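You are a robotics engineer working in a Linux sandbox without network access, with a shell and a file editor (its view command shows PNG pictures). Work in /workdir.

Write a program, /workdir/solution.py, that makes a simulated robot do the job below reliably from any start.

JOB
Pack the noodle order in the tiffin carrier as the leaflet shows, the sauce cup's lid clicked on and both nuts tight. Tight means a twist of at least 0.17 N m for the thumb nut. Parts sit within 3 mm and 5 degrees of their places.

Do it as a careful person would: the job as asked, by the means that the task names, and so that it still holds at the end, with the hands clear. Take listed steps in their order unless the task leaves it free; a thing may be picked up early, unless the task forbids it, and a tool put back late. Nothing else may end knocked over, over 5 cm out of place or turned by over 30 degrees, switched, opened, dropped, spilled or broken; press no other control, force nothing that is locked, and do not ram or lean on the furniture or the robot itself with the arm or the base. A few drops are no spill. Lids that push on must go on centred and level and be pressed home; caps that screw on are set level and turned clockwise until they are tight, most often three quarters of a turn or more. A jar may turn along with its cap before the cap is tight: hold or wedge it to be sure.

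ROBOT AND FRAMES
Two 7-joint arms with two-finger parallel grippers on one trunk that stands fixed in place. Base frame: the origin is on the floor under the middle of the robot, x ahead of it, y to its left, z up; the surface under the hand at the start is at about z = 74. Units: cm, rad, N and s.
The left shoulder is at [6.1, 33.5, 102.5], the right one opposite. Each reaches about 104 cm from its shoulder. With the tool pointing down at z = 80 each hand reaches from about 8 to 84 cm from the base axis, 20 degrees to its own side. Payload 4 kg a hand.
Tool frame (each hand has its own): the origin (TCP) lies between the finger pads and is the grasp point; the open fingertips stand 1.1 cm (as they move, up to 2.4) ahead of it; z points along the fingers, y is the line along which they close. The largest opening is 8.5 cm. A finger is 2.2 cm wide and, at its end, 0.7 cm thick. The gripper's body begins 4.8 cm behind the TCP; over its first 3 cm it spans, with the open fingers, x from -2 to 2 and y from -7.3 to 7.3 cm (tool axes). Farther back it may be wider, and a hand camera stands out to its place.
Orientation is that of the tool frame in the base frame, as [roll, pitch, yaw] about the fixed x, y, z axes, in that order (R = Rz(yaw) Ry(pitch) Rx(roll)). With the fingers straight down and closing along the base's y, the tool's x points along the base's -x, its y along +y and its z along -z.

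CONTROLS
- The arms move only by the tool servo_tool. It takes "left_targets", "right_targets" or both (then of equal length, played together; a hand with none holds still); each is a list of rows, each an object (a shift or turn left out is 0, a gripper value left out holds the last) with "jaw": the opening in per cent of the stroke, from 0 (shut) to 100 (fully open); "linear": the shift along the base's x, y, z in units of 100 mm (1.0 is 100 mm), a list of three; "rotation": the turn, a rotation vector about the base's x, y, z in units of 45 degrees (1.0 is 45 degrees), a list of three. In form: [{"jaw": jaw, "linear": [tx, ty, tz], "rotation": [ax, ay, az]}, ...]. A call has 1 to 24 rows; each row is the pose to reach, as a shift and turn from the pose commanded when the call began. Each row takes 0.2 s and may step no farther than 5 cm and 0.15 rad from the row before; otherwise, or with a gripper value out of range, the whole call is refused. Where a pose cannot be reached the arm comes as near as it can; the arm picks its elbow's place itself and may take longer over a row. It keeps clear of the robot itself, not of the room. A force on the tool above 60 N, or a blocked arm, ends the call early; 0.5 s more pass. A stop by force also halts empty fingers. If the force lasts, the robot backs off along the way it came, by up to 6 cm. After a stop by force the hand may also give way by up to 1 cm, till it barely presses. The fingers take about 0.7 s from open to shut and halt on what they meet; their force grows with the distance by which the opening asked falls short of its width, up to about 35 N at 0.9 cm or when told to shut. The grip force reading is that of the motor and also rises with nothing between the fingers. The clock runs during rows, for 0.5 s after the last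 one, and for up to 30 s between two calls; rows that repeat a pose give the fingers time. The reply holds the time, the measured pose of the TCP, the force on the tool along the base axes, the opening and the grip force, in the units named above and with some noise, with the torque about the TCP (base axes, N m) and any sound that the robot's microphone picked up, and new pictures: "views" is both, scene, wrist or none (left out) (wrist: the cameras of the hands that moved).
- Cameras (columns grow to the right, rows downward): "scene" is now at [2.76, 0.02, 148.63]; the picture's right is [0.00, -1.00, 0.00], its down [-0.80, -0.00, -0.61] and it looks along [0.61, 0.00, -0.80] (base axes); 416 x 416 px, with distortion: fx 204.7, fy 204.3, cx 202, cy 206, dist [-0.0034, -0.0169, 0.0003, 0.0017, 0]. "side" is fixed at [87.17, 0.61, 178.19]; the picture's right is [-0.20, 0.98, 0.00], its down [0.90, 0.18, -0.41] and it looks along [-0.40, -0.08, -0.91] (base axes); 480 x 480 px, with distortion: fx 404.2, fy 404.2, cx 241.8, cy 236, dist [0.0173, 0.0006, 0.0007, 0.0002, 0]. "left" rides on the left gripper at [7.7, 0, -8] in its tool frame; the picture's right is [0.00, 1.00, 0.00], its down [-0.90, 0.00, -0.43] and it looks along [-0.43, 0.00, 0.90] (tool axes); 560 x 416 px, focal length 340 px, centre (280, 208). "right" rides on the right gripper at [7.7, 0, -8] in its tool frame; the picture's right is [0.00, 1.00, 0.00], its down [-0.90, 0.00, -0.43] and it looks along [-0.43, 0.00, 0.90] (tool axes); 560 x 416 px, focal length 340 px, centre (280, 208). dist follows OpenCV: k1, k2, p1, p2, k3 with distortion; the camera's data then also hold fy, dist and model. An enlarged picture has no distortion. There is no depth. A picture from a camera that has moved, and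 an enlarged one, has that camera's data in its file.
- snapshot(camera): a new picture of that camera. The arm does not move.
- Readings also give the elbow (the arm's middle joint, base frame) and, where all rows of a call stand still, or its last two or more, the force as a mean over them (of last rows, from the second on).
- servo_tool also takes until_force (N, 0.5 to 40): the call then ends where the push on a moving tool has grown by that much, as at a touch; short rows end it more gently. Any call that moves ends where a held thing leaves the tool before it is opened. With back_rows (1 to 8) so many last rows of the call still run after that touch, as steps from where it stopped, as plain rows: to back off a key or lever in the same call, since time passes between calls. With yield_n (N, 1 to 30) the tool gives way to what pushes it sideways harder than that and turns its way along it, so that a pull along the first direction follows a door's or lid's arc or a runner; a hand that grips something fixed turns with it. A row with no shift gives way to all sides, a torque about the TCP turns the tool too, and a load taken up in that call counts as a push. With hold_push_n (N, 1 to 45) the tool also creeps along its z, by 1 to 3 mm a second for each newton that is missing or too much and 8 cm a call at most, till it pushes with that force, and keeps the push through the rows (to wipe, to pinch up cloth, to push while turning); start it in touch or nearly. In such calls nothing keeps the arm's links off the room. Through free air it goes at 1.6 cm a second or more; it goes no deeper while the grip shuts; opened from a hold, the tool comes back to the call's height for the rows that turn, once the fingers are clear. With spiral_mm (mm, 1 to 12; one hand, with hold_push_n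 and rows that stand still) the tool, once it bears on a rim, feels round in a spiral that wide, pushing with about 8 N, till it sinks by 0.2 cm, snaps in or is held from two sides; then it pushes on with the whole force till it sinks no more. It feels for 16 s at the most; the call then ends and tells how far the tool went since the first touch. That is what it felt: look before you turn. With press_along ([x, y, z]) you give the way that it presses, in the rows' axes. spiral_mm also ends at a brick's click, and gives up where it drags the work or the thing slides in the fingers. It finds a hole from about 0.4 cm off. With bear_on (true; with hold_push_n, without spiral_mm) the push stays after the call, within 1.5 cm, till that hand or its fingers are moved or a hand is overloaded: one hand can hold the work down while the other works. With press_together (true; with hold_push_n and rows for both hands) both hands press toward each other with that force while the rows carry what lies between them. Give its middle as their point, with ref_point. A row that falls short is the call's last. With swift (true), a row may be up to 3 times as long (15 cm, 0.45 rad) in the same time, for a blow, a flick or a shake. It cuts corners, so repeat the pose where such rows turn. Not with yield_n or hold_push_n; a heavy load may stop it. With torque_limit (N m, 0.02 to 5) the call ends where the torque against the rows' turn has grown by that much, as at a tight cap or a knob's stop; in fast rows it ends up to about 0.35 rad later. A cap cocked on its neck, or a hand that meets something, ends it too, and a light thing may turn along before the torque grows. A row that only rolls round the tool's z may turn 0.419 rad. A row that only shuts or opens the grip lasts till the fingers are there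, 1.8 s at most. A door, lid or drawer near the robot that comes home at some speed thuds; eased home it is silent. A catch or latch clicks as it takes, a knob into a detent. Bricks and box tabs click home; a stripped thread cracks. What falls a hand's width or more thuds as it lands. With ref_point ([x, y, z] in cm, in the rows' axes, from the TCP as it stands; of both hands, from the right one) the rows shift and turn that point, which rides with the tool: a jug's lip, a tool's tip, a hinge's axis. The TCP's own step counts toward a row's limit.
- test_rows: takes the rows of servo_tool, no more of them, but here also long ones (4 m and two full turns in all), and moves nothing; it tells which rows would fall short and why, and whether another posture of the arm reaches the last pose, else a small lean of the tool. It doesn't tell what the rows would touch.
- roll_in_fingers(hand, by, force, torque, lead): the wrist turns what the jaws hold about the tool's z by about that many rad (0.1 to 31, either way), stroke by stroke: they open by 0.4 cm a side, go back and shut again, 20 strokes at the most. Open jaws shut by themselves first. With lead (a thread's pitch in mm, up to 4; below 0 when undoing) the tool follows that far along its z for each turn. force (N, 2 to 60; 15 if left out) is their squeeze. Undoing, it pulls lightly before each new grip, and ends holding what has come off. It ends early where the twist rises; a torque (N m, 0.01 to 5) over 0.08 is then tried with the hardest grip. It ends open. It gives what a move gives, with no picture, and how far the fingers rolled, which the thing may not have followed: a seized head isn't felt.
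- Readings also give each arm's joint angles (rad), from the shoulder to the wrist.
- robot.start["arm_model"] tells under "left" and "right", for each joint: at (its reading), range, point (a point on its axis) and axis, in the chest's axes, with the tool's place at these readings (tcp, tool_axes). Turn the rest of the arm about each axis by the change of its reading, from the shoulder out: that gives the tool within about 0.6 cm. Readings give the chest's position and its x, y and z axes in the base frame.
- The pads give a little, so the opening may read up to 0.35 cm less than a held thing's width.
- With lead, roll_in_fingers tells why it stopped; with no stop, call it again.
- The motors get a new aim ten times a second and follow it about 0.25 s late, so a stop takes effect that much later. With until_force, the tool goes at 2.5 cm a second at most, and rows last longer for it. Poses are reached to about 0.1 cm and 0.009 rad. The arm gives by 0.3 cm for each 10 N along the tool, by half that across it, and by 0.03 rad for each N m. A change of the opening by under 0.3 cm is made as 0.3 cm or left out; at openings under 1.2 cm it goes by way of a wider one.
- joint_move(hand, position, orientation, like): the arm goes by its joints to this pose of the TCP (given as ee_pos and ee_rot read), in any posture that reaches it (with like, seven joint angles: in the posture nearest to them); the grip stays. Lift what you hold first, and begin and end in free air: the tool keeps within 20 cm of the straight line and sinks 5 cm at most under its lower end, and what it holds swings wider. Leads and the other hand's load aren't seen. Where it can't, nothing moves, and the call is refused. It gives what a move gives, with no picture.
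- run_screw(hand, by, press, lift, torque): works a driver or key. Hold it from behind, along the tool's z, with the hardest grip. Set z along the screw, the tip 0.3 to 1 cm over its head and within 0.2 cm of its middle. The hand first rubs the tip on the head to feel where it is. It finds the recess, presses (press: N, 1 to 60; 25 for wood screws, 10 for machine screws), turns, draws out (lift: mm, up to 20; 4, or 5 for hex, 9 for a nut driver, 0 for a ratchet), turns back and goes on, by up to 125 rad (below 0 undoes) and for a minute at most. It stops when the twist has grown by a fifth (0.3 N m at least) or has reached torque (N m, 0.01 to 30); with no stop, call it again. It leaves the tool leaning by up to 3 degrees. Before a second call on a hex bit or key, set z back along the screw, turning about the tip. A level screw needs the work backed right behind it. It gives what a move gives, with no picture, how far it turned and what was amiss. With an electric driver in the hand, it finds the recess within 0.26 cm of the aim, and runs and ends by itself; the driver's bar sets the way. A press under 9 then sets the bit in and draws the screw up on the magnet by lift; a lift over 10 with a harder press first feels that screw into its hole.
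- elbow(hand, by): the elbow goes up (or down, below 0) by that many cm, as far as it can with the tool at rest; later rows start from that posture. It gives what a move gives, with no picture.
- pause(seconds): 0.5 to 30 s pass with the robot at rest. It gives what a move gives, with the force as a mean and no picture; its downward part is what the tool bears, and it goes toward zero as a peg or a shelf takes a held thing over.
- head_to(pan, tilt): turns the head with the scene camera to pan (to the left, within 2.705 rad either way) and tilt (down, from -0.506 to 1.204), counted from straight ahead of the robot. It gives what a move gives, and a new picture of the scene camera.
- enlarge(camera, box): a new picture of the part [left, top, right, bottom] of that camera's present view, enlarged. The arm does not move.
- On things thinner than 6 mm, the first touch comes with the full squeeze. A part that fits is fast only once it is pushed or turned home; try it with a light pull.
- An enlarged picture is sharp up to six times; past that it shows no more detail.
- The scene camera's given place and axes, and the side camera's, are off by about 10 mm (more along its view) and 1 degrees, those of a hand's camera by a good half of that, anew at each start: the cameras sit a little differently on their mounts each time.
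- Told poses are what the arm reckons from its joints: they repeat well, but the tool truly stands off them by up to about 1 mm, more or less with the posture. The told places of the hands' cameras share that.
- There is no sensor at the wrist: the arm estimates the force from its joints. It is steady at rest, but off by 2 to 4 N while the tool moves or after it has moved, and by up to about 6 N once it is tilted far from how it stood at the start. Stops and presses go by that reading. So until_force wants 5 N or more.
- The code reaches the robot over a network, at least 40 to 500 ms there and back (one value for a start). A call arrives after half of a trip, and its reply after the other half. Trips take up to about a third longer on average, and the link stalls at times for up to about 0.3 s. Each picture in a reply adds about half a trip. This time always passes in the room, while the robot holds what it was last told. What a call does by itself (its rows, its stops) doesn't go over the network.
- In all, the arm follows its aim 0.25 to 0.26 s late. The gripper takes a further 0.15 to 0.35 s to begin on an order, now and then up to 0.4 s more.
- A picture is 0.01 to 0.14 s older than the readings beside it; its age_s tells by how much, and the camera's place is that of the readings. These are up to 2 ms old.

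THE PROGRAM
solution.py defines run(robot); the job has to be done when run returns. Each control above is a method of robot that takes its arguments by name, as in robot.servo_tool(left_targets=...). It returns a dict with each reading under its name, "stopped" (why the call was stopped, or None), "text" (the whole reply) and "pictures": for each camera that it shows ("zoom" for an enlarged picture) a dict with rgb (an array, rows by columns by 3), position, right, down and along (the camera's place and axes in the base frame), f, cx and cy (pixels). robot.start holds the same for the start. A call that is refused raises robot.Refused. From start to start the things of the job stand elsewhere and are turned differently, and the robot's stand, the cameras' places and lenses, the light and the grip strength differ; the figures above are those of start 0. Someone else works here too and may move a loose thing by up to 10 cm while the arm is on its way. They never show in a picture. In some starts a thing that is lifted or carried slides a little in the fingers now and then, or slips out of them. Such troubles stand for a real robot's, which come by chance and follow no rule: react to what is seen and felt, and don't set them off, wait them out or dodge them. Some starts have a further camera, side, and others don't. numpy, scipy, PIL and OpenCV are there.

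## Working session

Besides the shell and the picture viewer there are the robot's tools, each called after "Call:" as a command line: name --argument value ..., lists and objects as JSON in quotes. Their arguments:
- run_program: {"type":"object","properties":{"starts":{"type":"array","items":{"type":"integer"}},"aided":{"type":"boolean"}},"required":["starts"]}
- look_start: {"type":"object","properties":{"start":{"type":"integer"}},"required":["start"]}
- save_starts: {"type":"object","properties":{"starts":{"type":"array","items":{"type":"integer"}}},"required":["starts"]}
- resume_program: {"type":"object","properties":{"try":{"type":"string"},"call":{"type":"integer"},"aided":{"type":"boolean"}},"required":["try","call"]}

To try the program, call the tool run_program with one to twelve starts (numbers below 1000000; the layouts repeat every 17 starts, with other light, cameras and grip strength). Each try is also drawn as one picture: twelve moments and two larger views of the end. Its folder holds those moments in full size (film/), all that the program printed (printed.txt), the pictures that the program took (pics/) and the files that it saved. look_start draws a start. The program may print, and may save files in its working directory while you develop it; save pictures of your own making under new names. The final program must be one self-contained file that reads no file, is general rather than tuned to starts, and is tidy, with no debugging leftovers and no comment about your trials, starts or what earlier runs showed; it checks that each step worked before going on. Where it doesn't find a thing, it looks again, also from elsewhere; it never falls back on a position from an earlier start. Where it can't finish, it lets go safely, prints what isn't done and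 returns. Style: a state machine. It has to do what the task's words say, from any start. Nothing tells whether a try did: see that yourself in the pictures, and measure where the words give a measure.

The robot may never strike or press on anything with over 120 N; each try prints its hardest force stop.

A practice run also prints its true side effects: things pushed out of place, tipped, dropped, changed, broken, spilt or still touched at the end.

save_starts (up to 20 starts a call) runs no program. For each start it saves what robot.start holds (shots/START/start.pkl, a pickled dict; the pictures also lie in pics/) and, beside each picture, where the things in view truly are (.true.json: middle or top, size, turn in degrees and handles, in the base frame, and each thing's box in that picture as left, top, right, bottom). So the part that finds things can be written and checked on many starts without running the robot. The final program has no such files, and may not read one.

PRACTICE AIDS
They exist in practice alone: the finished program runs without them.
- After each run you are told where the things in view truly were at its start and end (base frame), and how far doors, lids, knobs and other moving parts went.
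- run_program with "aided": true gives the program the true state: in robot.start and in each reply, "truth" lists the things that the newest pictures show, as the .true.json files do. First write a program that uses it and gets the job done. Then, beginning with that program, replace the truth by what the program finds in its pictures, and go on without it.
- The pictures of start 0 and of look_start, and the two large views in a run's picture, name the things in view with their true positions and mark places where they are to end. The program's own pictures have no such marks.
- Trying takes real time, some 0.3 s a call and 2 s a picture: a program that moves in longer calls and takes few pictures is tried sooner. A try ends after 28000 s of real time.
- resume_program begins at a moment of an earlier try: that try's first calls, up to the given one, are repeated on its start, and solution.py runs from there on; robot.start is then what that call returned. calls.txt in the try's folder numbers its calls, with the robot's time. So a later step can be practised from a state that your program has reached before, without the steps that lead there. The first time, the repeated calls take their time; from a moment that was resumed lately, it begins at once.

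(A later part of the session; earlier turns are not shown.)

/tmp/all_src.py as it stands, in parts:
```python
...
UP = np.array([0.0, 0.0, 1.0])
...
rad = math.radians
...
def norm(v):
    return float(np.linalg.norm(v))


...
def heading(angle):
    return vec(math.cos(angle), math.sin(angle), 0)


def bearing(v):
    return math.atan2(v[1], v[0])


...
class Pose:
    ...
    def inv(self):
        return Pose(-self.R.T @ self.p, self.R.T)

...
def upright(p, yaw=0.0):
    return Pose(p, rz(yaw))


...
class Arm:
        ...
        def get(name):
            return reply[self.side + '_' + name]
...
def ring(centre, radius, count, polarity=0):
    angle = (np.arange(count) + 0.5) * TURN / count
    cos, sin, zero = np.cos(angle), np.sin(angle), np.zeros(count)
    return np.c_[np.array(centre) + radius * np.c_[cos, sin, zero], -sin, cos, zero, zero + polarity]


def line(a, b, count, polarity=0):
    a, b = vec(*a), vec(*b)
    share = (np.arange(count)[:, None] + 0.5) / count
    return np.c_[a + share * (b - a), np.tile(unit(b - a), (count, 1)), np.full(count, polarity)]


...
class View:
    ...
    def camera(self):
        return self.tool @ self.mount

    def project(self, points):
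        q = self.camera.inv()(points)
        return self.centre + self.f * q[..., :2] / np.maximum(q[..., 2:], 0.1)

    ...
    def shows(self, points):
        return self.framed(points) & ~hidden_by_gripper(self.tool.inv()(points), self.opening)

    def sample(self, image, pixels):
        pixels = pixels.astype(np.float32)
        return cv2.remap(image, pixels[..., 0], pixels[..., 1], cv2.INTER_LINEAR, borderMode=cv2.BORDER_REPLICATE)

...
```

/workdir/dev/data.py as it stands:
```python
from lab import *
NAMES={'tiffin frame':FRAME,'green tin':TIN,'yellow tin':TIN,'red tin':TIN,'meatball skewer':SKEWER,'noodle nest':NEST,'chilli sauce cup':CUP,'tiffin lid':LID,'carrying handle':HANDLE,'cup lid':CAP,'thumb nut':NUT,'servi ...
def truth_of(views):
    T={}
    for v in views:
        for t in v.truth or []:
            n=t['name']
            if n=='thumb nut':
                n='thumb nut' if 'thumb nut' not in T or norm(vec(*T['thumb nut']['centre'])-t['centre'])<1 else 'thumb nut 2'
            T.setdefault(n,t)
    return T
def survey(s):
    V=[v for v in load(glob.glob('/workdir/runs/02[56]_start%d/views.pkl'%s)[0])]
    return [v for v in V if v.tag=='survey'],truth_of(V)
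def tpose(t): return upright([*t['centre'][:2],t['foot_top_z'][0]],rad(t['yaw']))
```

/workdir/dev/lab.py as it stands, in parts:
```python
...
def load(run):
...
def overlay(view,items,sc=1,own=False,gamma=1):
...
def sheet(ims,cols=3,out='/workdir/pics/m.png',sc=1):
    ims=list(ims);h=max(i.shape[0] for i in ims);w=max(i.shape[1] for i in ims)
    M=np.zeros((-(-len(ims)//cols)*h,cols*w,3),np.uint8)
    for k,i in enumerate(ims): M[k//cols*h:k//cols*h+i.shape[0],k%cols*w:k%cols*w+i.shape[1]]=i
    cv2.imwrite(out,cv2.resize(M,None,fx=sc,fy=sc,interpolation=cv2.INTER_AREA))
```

View /workdir/pics/m.png

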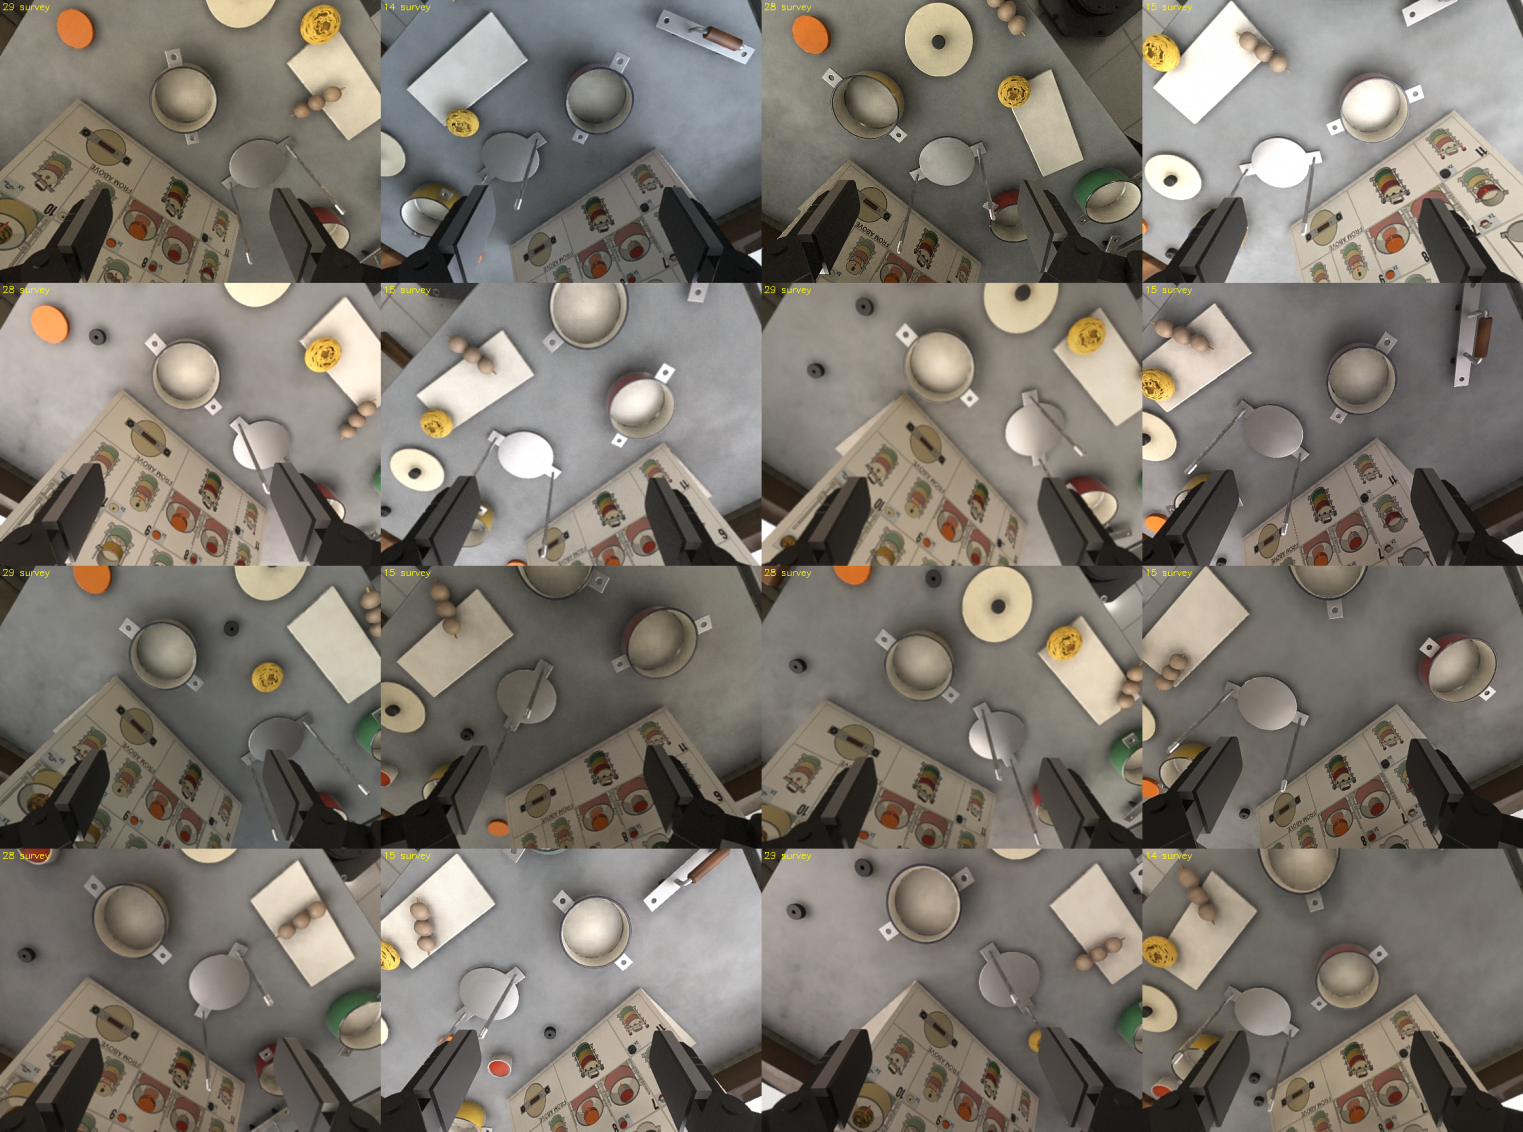

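```bash
cd /workdir/dev; cat > col.py <<'E'
from data import *
import collections
S=collections.defaultdict(list)
G=np.array([[x,y,74] for x in np.arange(40,86,1.5) for y in np.arange(-48,42,1.5)])
def samp(v,pts):
    ok=v.shows(pts)
    if ok.mean()<.8: return None
    return np.median(v.sample(v.log,v.project(pts[ok])[None])[0],0)
def disc(r,z,x=0): return np.vstack([ring((x,0,z),r*k,12)[:,:3] for k in(.5,1)])
for s in range(17,34):
    V,T=survey(s)
    for v in V:
        ok=v.shows(G);px=v.sample(v.log,v.project(G[ok])[None])[0];ref=np.median(px,0)
        c=px-px[:,1:2];ref=ref[1]+np.median(c,0)
        S['ref'].append(np.r_[ref[0]-ref[1],ref[2]-ref[1],ref[1]])
        for n,t in T.items():
            p=upright(t['centre'],rad(t['yaw']));h=t['size'][2]/2
            P={'cup lid':[('cap',disc(1.8,.5))],'chilli sauce cup':[('sauce',disc(1.0,.6))],'noodle nest':[('nest',disc(1.6,.9))],
               'meatball skewer':[('ball',np.vstack([disc(.5,0,k*2.45) for k in(-1,0,1)]))],'tiffin lid':[('lid',disc(4,-.3)[12:]),('knob',disc(.4,.8))],
               'thumb nut':[('nut',disc(.7,.3))],'thumb nut 2':[('nut',disc(.7,.3))],'carrying handle':[('grip',line((-1.8,0,2.72),(1.8,0,2.72),12)[:,:3])],
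               'serving board':[('board',disc(3,.4))],'tiffin frame':[('base',disc(4,-8.8))]}.get(n,[])
            if n.endswith(' tin'):
                e=p.inv()(v.camera.p);d=bearing(e)
                if norm(e[:2])/e[2]>.45: P=[(n,np.array([5.25*heading(d+a)+UP*z for a in np.linspace(-.6,.6,9) for z in(-1,0,1)]))]
            for k,pts in P:
                c=samp(v,p(pts))
                if c is not None: c=c-ref;S[k].append([c[0]-c[1],c[2]-c[1],c[1]])
for k,a in S.items():
    a=np.array(a);print('%-11s'%k,len(a),' | '.join(' '.join('%5.2f'%x for x in np.percentile(a[:,i],[3,15,50,85,97])) for i in range(3)))
E
python3 col.py
```

```text
ref         136 -0.01  0.00  0.02  0.04  0.07 | -0.08 -0.07 -0.04 -0.00  0.02 |  4.79  4.89  5.00  5.19  5.27
base        109 -0.04 -0.01  0.01  0.02  0.02 | -0.04 -0.01  0.01  0.02  0.05 | -0.11 -0.01  0.29  0.46  0.58
green tin   53 -0.36 -0.33 -0.22 -0.14 -0.11 | -0.27 -0.24 -0.17 -0.12 -0.08 | -0.59 -0.50 -0.33 -0.16 -0.07
red tin     67  0.27  0.35  0.53  0.60  0.63 | -0.07 -0.06 -0.04 -0.02 -0.01 | -0.99 -0.95 -0.84 -0.63 -0.47
grip        38  0.17  0.22  0.27  0.30  0.32 | -0.22 -0.21 -0.17 -0.11 -0.08 | -0.57 -0.50 -0.41 -0.26 -0.18
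ball        63  0.11  0.11  0.12  0.13  0.14 | -0.15 -0.14 -0.13 -0.12 -0.11 | -0.20 -0.11  0.04  0.15  0.29
board       70 -0.01  0.01  0.02  0.03  0.08 | -0.08 -0.05 -0.04 -0.03 -0.01 |  0.12  0.34  0.44  0.52  0.57
yellow tin  66  0.11  0.13  0.16  0.18  0.19 | -0.65 -0.58 -0.54 -0.43 -0.33 | -0.44 -0.36 -0.25 -0.12 -0.02
nest        65  0.16  0.18  0.20  0.21  0.22 | -0.74 -0.70 -0.65 -0.62 -0.57 | -0.10 -0.01  0.08  0.18  0.27
sauce       42  0.45  0.56  0.77  0.87  0.89 | -0.45 -0.39 -0.28 -0.12 -0.06 | -0.62 -0.58 -0.48 -0.25 -0.12
lid         63 -0.03 -0.00  0.03  0.05  0.05 | -0.13 -0.12 -0.11 -0.07 -0.03 |  0.34  0.40  0.45  0.51  0.60
knob        77 -0.01 -0.00  0.01  0.02  0.03 | -0.04 -0.01  0.01  0.02  0.03 | -0.73 -0.66 -0.56 -0.46 -0.35
cap         47  0.29  0.33  0.42  0.49  0.52 | -0.72 -0.67 -0.44 -0.32 -0.23 | -0.07 -0.03  0.06  0.17  0.31
nut         111 -0.01 -0.01  0.00  0.01  0.02 |  0.00  0.01  0.01  0.02  0.04 | -0.69 -0.62 -0.48 -0.31 -0.09
```

```bash
cd /workdir; cp -r dev/src dev/src_old
cd dev; python3 - <<'E'
from data import *
V=load('016_start1');V2=load('012_start2')
a=[v for v in V if 'nest' in v.tag][:3]+[v for v in V if 'skewer' in v.tag][:3]+[v for v in V if 'sauce' in v.tag][1:3]+[v for v in V if 'tiffin lid' in v.tag][1:2]
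sheet([overlay(v,[]) for v in a],3,sc=.85)
E
```

```text
(no output)
```

View /workdir/pics/m.png

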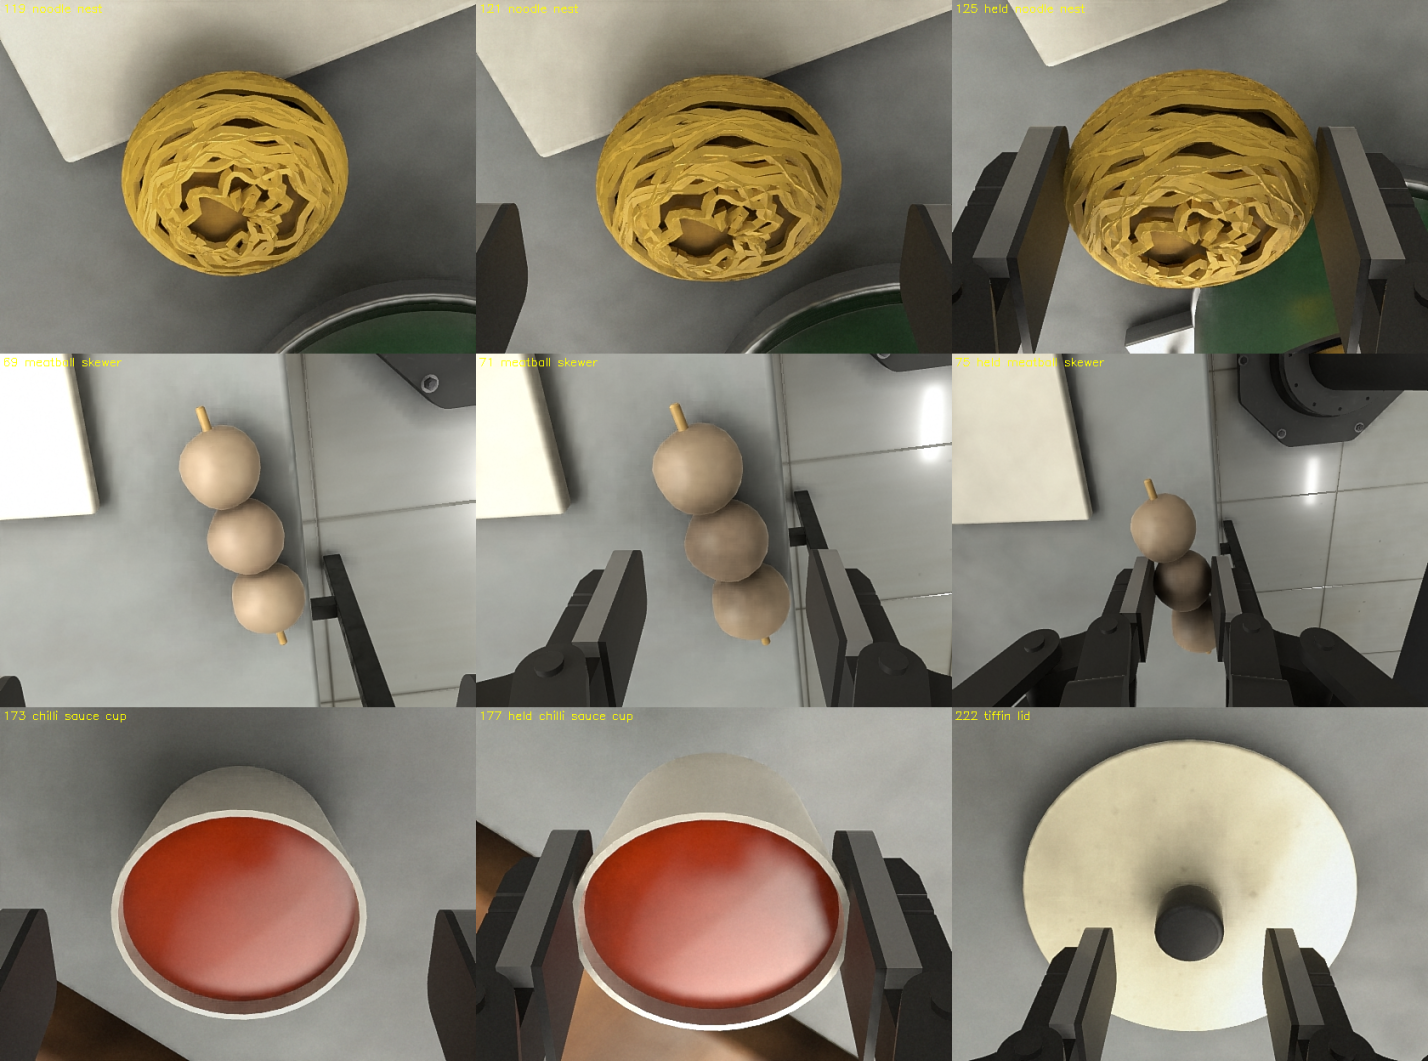

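```bash
cd /workdir; ls; ls dev dev/src; wc -l dev/src/*.py dev/*.py
```

```text
dev
pics
runs
shots
solution.py
start0
dev:
G.pkl
G2.pkl
G_cam.pkl
G_ee.pkl
G_eepos.pkl
base.py
build.py
c1.py
c2.py
c3.py
c4.py
c5.py
col.py
data.py
g1.py
g2.py
g3.py
g4.py
g5.py
grip1.py
kin.py
lab.py
leaf.py
lg.sh
mont.py
mounts.pkl
mounts2.pkl
mounts3.pkl
off.py
src
src_old
t_cal.py
t_data.py
t_mech.py
t_n2.py
t_nut.py
t_q.py
tab.py
v1.py
vw.py

dev/src:
05_debug.py
10_math.py
20_arm.py
30_view.py
40_parts.py
60_plan.py
   20 dev/src/05_debug.py
  115 dev/src/10_math.py
  190 dev/src/20_arm.py
  258 dev/src/30_view.py
  170 dev/src/40_parts.py
   80 dev/src/60_plan.py
   72 dev/base.py
   10 dev/build.py
   36 dev/c1.py
   16 dev/c2.py
   60 dev/c3.py
    9 dev/c4.py
    6 dev/c5.py
   29 dev/col.py
   15 dev/data.py
   22 dev/g1.py
   51 dev/g2.py
   27 dev/g3.py
    8 dev/g4.py
   26 dev/g5.py
   22 dev/grip1.py
   17 dev/kin.py
   34 dev/lab.py
    5 dev/leaf.py
   16 dev/mont.py
   88 dev/off.py
   25 dev/t_cal.py
   16 dev/t_data.py
  156 dev/t_mech.py
   25 dev/t_n2.py
   46 dev/t_nut.py
   21 dev/t_q.py
    7 dev/tab.py
   22 dev/v1.py
   11 dev/vw.py
 1731 total
```

```bash
cd /workdir; cat dev/src/00*.py dev/src/05_debug.py dev/src/10_math.py dev/src/20_arm.py
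```

```text
import pickle, time as _time  #D
import numpy as _np  #D
_np.set_printoptions(precision=2, suppress=True, linewidth=170)  #D
_LOG = open('log.txt', 'w')  #D
_NOW = [0.0, 0]  #D
_PICS = []  #D
_TRUTH = {}  #D
def dbg(*a):  #D
    print('%4d %6.1f' % (_NOW[1], _NOW[0]), *a, file=_LOG); _LOG.flush()  #D
def _note(name, r):  #D
    _NOW[1] += 1  #D
    _NOW[0] = r.get('time', _NOW[0])  #D
    if r.get('truth'): _TRUTH['now'] = r['truth']  #D
    return ' | '.join(l for l in r['text'].split('\n') if not (l.startswith(('time:', 'left_', 'right_', 'chest', 'head pan')) or 'joints allow' in l))  #D
_TAG = ['']  #D
def _keep(view, side):  #D
    with open('views.pkl', 'ab') as f:  #D
        import cv2  #D
        pickle.dump(dict(call=_NOW[1], tag=_TAG[0], png=cv2.imencode('.png', view.rgb)[1], f=view.f, c=view.centre, side=side, opening=view.opening,  #D
                         tool=(view.tool.p, view.tool.R), mount=(view.mount.p, view.mount.R), truth=_TRUTH.get('now')), f)  #D
import itertools
import math

import cv2
import numpy as np
from scipy.spatial.transform import Rotation

# ---------------------------------------------------------------- poses

UP = np.array([0.0, 0.0, 1.0])
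DOWN = np.diag([-1.0, 1.0, -1.0])      # tool axes with the fingers down, at yaw 0
TURN = 2 * math.pi
rad = math.radians


def vec(*values):
    return np.array(values, float)


def norm(v):
    return float(np.linalg.norm(v))


def unit(v):
    return v / np.maximum(np.linalg.norm(v, axis=-1, keepdims=True), 1e-9)


def wrap(angle, period=TURN):
    return (angle + period / 2) % period - period / 2


def heading(angle):
    return vec(math.cos(angle), math.sin(angle), 0)


def bearing(v):
    return math.atan2(v[1], v[0])


def turned(rotvec):
    return cv2.Rodrigues(np.array(rotvec, float))[0]


def rotvec_of(R):
    return Rotation.from_matrix(R).as_rotvec()


def rz(angle):
    return turned([0, 0, angle])


def lean_between(a, b):
    """The shortest turn, as a rotation vector, that takes direction a to b."""
    axis = np.cross(a, b)
    return unit(axis) * math.atan2(norm(axis), float(a @ b))


class Pose:
    """A rigid placement: origin p and axes R (columns)."""

    def __init__(self, p, R=None):
        self.p = np.array(p, float)
        self.R = np.eye(3) if R is None else R

    def __matmul__(self, other):
        return Pose(self.p + self.R @ other.p, self.R @ other.R)

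    def __call__(self, points):
        return np.asarray(points, float) @ self.R.T + self.p

    def inv(self):
        return Pose(-self.R.T @ self.p, self.R.T)

    def moved(self, shift):
        return Pose(self.p + shift, self.R)

    def up(self, height):
        return self.moved(height * UP)

    def at_height(self, z):
        return self.up(z - self.p[2])

    @property
    def yaw(self):
        return bearing(self.R[:, 0])

    @property
    def tilt(self):
        return math.acos(min(1.0, max(-1.0, self.R[2, 2])))

    def __repr__(self):  #D
        return '<%.2f %.2f %.2f yaw %.1f tilt %.1f>' % (*self.p, math.degrees(self.yaw), math.degrees(self.tilt))  #D


def upright(p, yaw=0.0):
    return Pose(p, rz(yaw))


def tool_pose(p, yaw, lean=(0, 0, 0)):
    return Pose(p, turned(lean) @ rz(yaw) @ DOWN)


def yaw_and_lean(pose):
    """Splits a tool pose into a turn about the vertical and a lean off it."""
    lean = lean_between(-UP, pose.R[:, 2])
    return bearing((turned(-lean) @ pose.R @ DOWN)[:, 0]), lean


class Setback(Exception):
    """A step did not go as planned and has to be begun anew."""


class GiveUp(Exception):
    """The job cannot be finished."""


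# ---------------------------------------------------------------- the arms

WRIST = 30.95            # from the wrist's centre to the TCP
UPPER_ARM, FOREARM = 42.08, 31.43
STROKE = 8.52
CAMERA = Pose([7.69, 0, -8.0], np.array([[0, -0.9027, -0.4302], [1, 0, 0], [0, -0.4302, 0.9027]]))
PICTURE = (560, 416)
FOCAL = 340.1


def tips_ahead(opening):
    """How far the fingertips stand ahead of the TCP."""
    return float(np.interp(opening, [0, 1.7, 4.3, 6.5, STROKE], [2.44, 2.44, 2.22, 1.78, 1.1]))


class Arm:
    """One arm with its gripper and hand camera."""

    def __init__(self, robot, side):
        self.robot, self.side = robot, side
        self.sign = 1 if side == 'left' else -1
        self.shoulder = vec(6.0, self.sign * 33.5, 102.5)
        self.mount = CAMERA
        self.read(robot.start)

    def read(self, reply):
        def get(name):
            return reply[self.side + '_' + name]
        self.reply = reply
        self.pose = Pose(get('ee_pos'), Rotation.from_euler('xyz', get('ee_rot')).as_matrix())
        self.force = vec(*reply.get(self.side + '_mean force', get('wrist_force')))
        self.torque = vec(*get('torque'))
        self.opening = get('opening')
        self.joints = get('joint angles')
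        self.elbow = vec(*get('elbow'))
        return reply

    def call(self, control, **arguments):
        try:
            reply = getattr(self.robot, control)(**arguments)
        except self.robot.Refused as refusal:
            dbg('REFUSED', control, refusal)  #D
            raise Setback('%s was refused: %s' % (control, refusal))
        _x = _note(control, reply)  #D
        self.read(reply)
        _y, _l = yaw_and_lean(self.pose)  #D
        dbg(self.side[0], control[:5], self.pose.p, 'yaw %.1f' % math.degrees(_y), 'lean', np.degrees(_l[:2]), 'F', self.force, 'Tz %.2f' % self.torque[2], 'op', self.opening, reply[self.side + '_gripper_force'], 'q467 %.2f %.2f %.2f sw %.0f' % (self.joints[3], self.joints[5], self.joints[6], math.degrees(self.swivel())), _x.replace('the force on the tool changed by as much as was asked; the commanded pose now lies on the row\'s line, as far along as the tool got', 'TOUCH'))  #D
        return reply

    # ---- what the arm can reach

    def wrist_of(self, pose):
        return pose.p - WRIST * pose.R[:, 2] - self.shoulder

    def wound_yaw(self, pose):
        """The tool's yaw, counted in the one turn that the last joint covers."""
        azimuth = bearing(self.wrist_of(pose))
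        return azimuth + (yaw_and_lean(pose)[0] - azimuth) % TURN

    def stretch(self, pose):
        """How much farther the arm could reach at this pose."""
        distance = norm(self.wrist_of(pose))
        return min(72.9 - distance, distance - 30)

    def margin(self, pose):
        """Room left at this pose before a joint's end, in cm of reach (10 degrees count as 2 cm)."""
        wrist, spare = self.wrist_of(pose), self.stretch(pose)
        if spare < 0:
            return spare
        distance = norm(wrist)
        bend = math.acos((distance ** 2 + FOREARM ** 2 - UPPER_ARM ** 2) / (2 * distance * FOREARM))
        elevation = math.asin(wrist[2] / distance) - bend
        forearm = heading(bearing(wrist)) * math.cos(elevation) + UP * math.sin(elevation)
        pitch_room = 2.0 - math.acos(float(forearm @ pose.R[:, 2]))
        roll_room = math.pi - 0.25 - abs(self.wound_yaw(pose) - bearing(wrist) - math.pi)
        return min(spare, 11.5 * pitch_room, 11.5 * roll_room)

    def swivel(self):
        """How far the elbow has swung aside from straight up."""
        axis = unit(self.wrist_of(self.pose))
        elbow = self.elbow - self.shoulder
        top = unit(UP - axis * axis[2])
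        return math.atan2(elbow @ np.cross(axis, top), elbow @ top)

    def raise_elbow(self):
        axis = unit(self.wrist_of(self.pose))
        elbow = self.elbow - self.shoulder
        radius = norm(elbow - axis * (elbow @ axis))
        sunk = radius * (1 - math.cos(self.swivel()))
        if sunk > 1.5:
            self.call('elbow', hand=self.side, by=sunk)

    # ---- moves

    def yaw_now(self):
        guess = bearing(self.wrist_of(self.pose)) + math.pi - self.sign * self.joints[6]
        return guess + wrap(yaw_and_lean(self.pose)[0] - guess)

    def play(self, poses, jaw=None, **options):
        """One call that runs through these poses."""
        rows = [{'linear': list((q.p - self.pose.p) / 10),
                 'rotation': list(rotvec_of(q.R @ self.pose.R.T) / (math.pi / 4))} for q in poses]
        if jaw is not None:
            rows[0]['jaw'] = min(100.0, max(0.0, 100 * jaw / STROKE))
        return self.call('servo_tool', **{self.side + '_targets': rows}, **options)

    def path(self, goals, step, turn, wind):
        """Rows along straight lines through the goals."""
        rows, p = [], self.pose.p
        yaw, lean = self.yaw_now(), yaw_and_lean(self.pose)[1]
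        for goal in goals:
            goal_yaw, goal_lean = yaw_and_lean(goal)
            goal_yaw = yaw + wrap(goal_yaw - yaw)
            if wind and norm(goal.R - (rows[-1] if rows else self.pose).R) > 0.05:
                goal_yaw = self.wound_yaw(goal)
            angle = math.hypot(goal_yaw - yaw, norm(goal_lean - lean)) * 1.04
            count = max(1, math.ceil(max(norm(goal.p - p) / step, angle / turn)))
            for share in np.arange(1, count + 1) / count:
                rows.append(tool_pose(p + share * (goal.p - p), yaw + share * (goal_yaw - yaw),
                                      lean + share * (goal_lean - lean)))
            p, yaw, lean = goal.p, goal_yaw, goal_lean
        return rows

    def move(self, *goals, step=4.0, turn=0.135, jaw=None, rest=0, wind=True):
        """Goes through free air; a stop or a shortfall is a setback."""
        rows = self.path(goals, step, turn, wind)
        rows += rows[-1:] * rest
        while rows:
            size = math.ceil(len(rows) / math.ceil(len(rows) / 24))
            part, rows = rows[:size], rows[size:]
            reply = self.play(part, jaw)
            jaw = None
            if not reply['stopped'] and not self.stands_at(part[-1]):
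                reply = self.play(self.path(part[-1:], min(step, 2.0), turn, False))
            if reply['stopped']:
                raise Setback('the %s arm was stopped: %s' % (self.side, reply['stopped']))
            if not self.stands_at(part[-1]):
                raise Setback('the %s arm fell short' % self.side)

    def stands_at(self, goal):
        return norm(self.pose.p - goal.p) < 0.6 and norm(rotvec_of(self.pose.R @ goal.R.T)) < 0.04

    def settle(self, goal, point=(0, 0, 0), within=0.03, angle=0.003):
        """Trims the pose until the given point of the tool stands where it should."""
        for _ in range(4):
            dbg('   settle', self.pose(point) - goal(point), rotvec_of(self.pose.R @ goal.R.T) * 1000)  #D
            if norm(self.pose(point) - goal(point)) < within and norm(rotvec_of(self.pose.R @ goal.R.T)) < angle:
                return
            self.move(goal, step=1.0, rest=1, wind=False)

    def grip(self, opening, rest=3):
        self.play([self.pose] * rest, opening)
        return self.opening

    def still(self):
        """The force on the tool at rest."""
        self.call('pause', seconds=0.5)
        return self.force.copy()

    # ---- pictures

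    def view_of(self, picture):
        view = View(picture, self.pose, self.mount, self.opening)
        _keep(view, self.side)  #D
        return view

    def snapshot(self):
        reply = self.robot.snapshot(camera=self.side)
        _note('snapshot', reply)  #D
        return self.view_of(reply['pictures'][self.side])

    def pixels(self, points):
        q = (self.pose @ self.mount).inv()(points)
        return vec(*PICTURE) / 2 + FOCAL * q[..., :2] / np.maximum(q[..., 2:], 0.1)

    def enlarge(self, centre, width):
        width = min(max(width, PICTURE[0] / 6), PICTURE[0])
        half = vec(*PICTURE) * width / PICTURE[0] / 2
        centre = np.clip(centre, half, vec(*PICTURE) - half)
        reply = self.robot.enlarge(camera=self.side, box=[int(round(v)) for v in (*(centre - half), *(centre + half))])
        _note('enlarge', reply)  #D
        return self.view_of(reply['pictures']['zoom'])

    def zoom(self, points, border=8):
        """An enlarged picture that just holds these points."""
        pixels = np.clip(self.pixels(points), 0, PICTURE)
        low, high = pixels.min(0) - border, pixels.max(0) + border
        return self.enlarge((low + high) / 2, max((high - low) * vec(1, PICTURE[0] / PICTURE[1])))
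cat: 'dev/src/00*.py': No such file or directory
```

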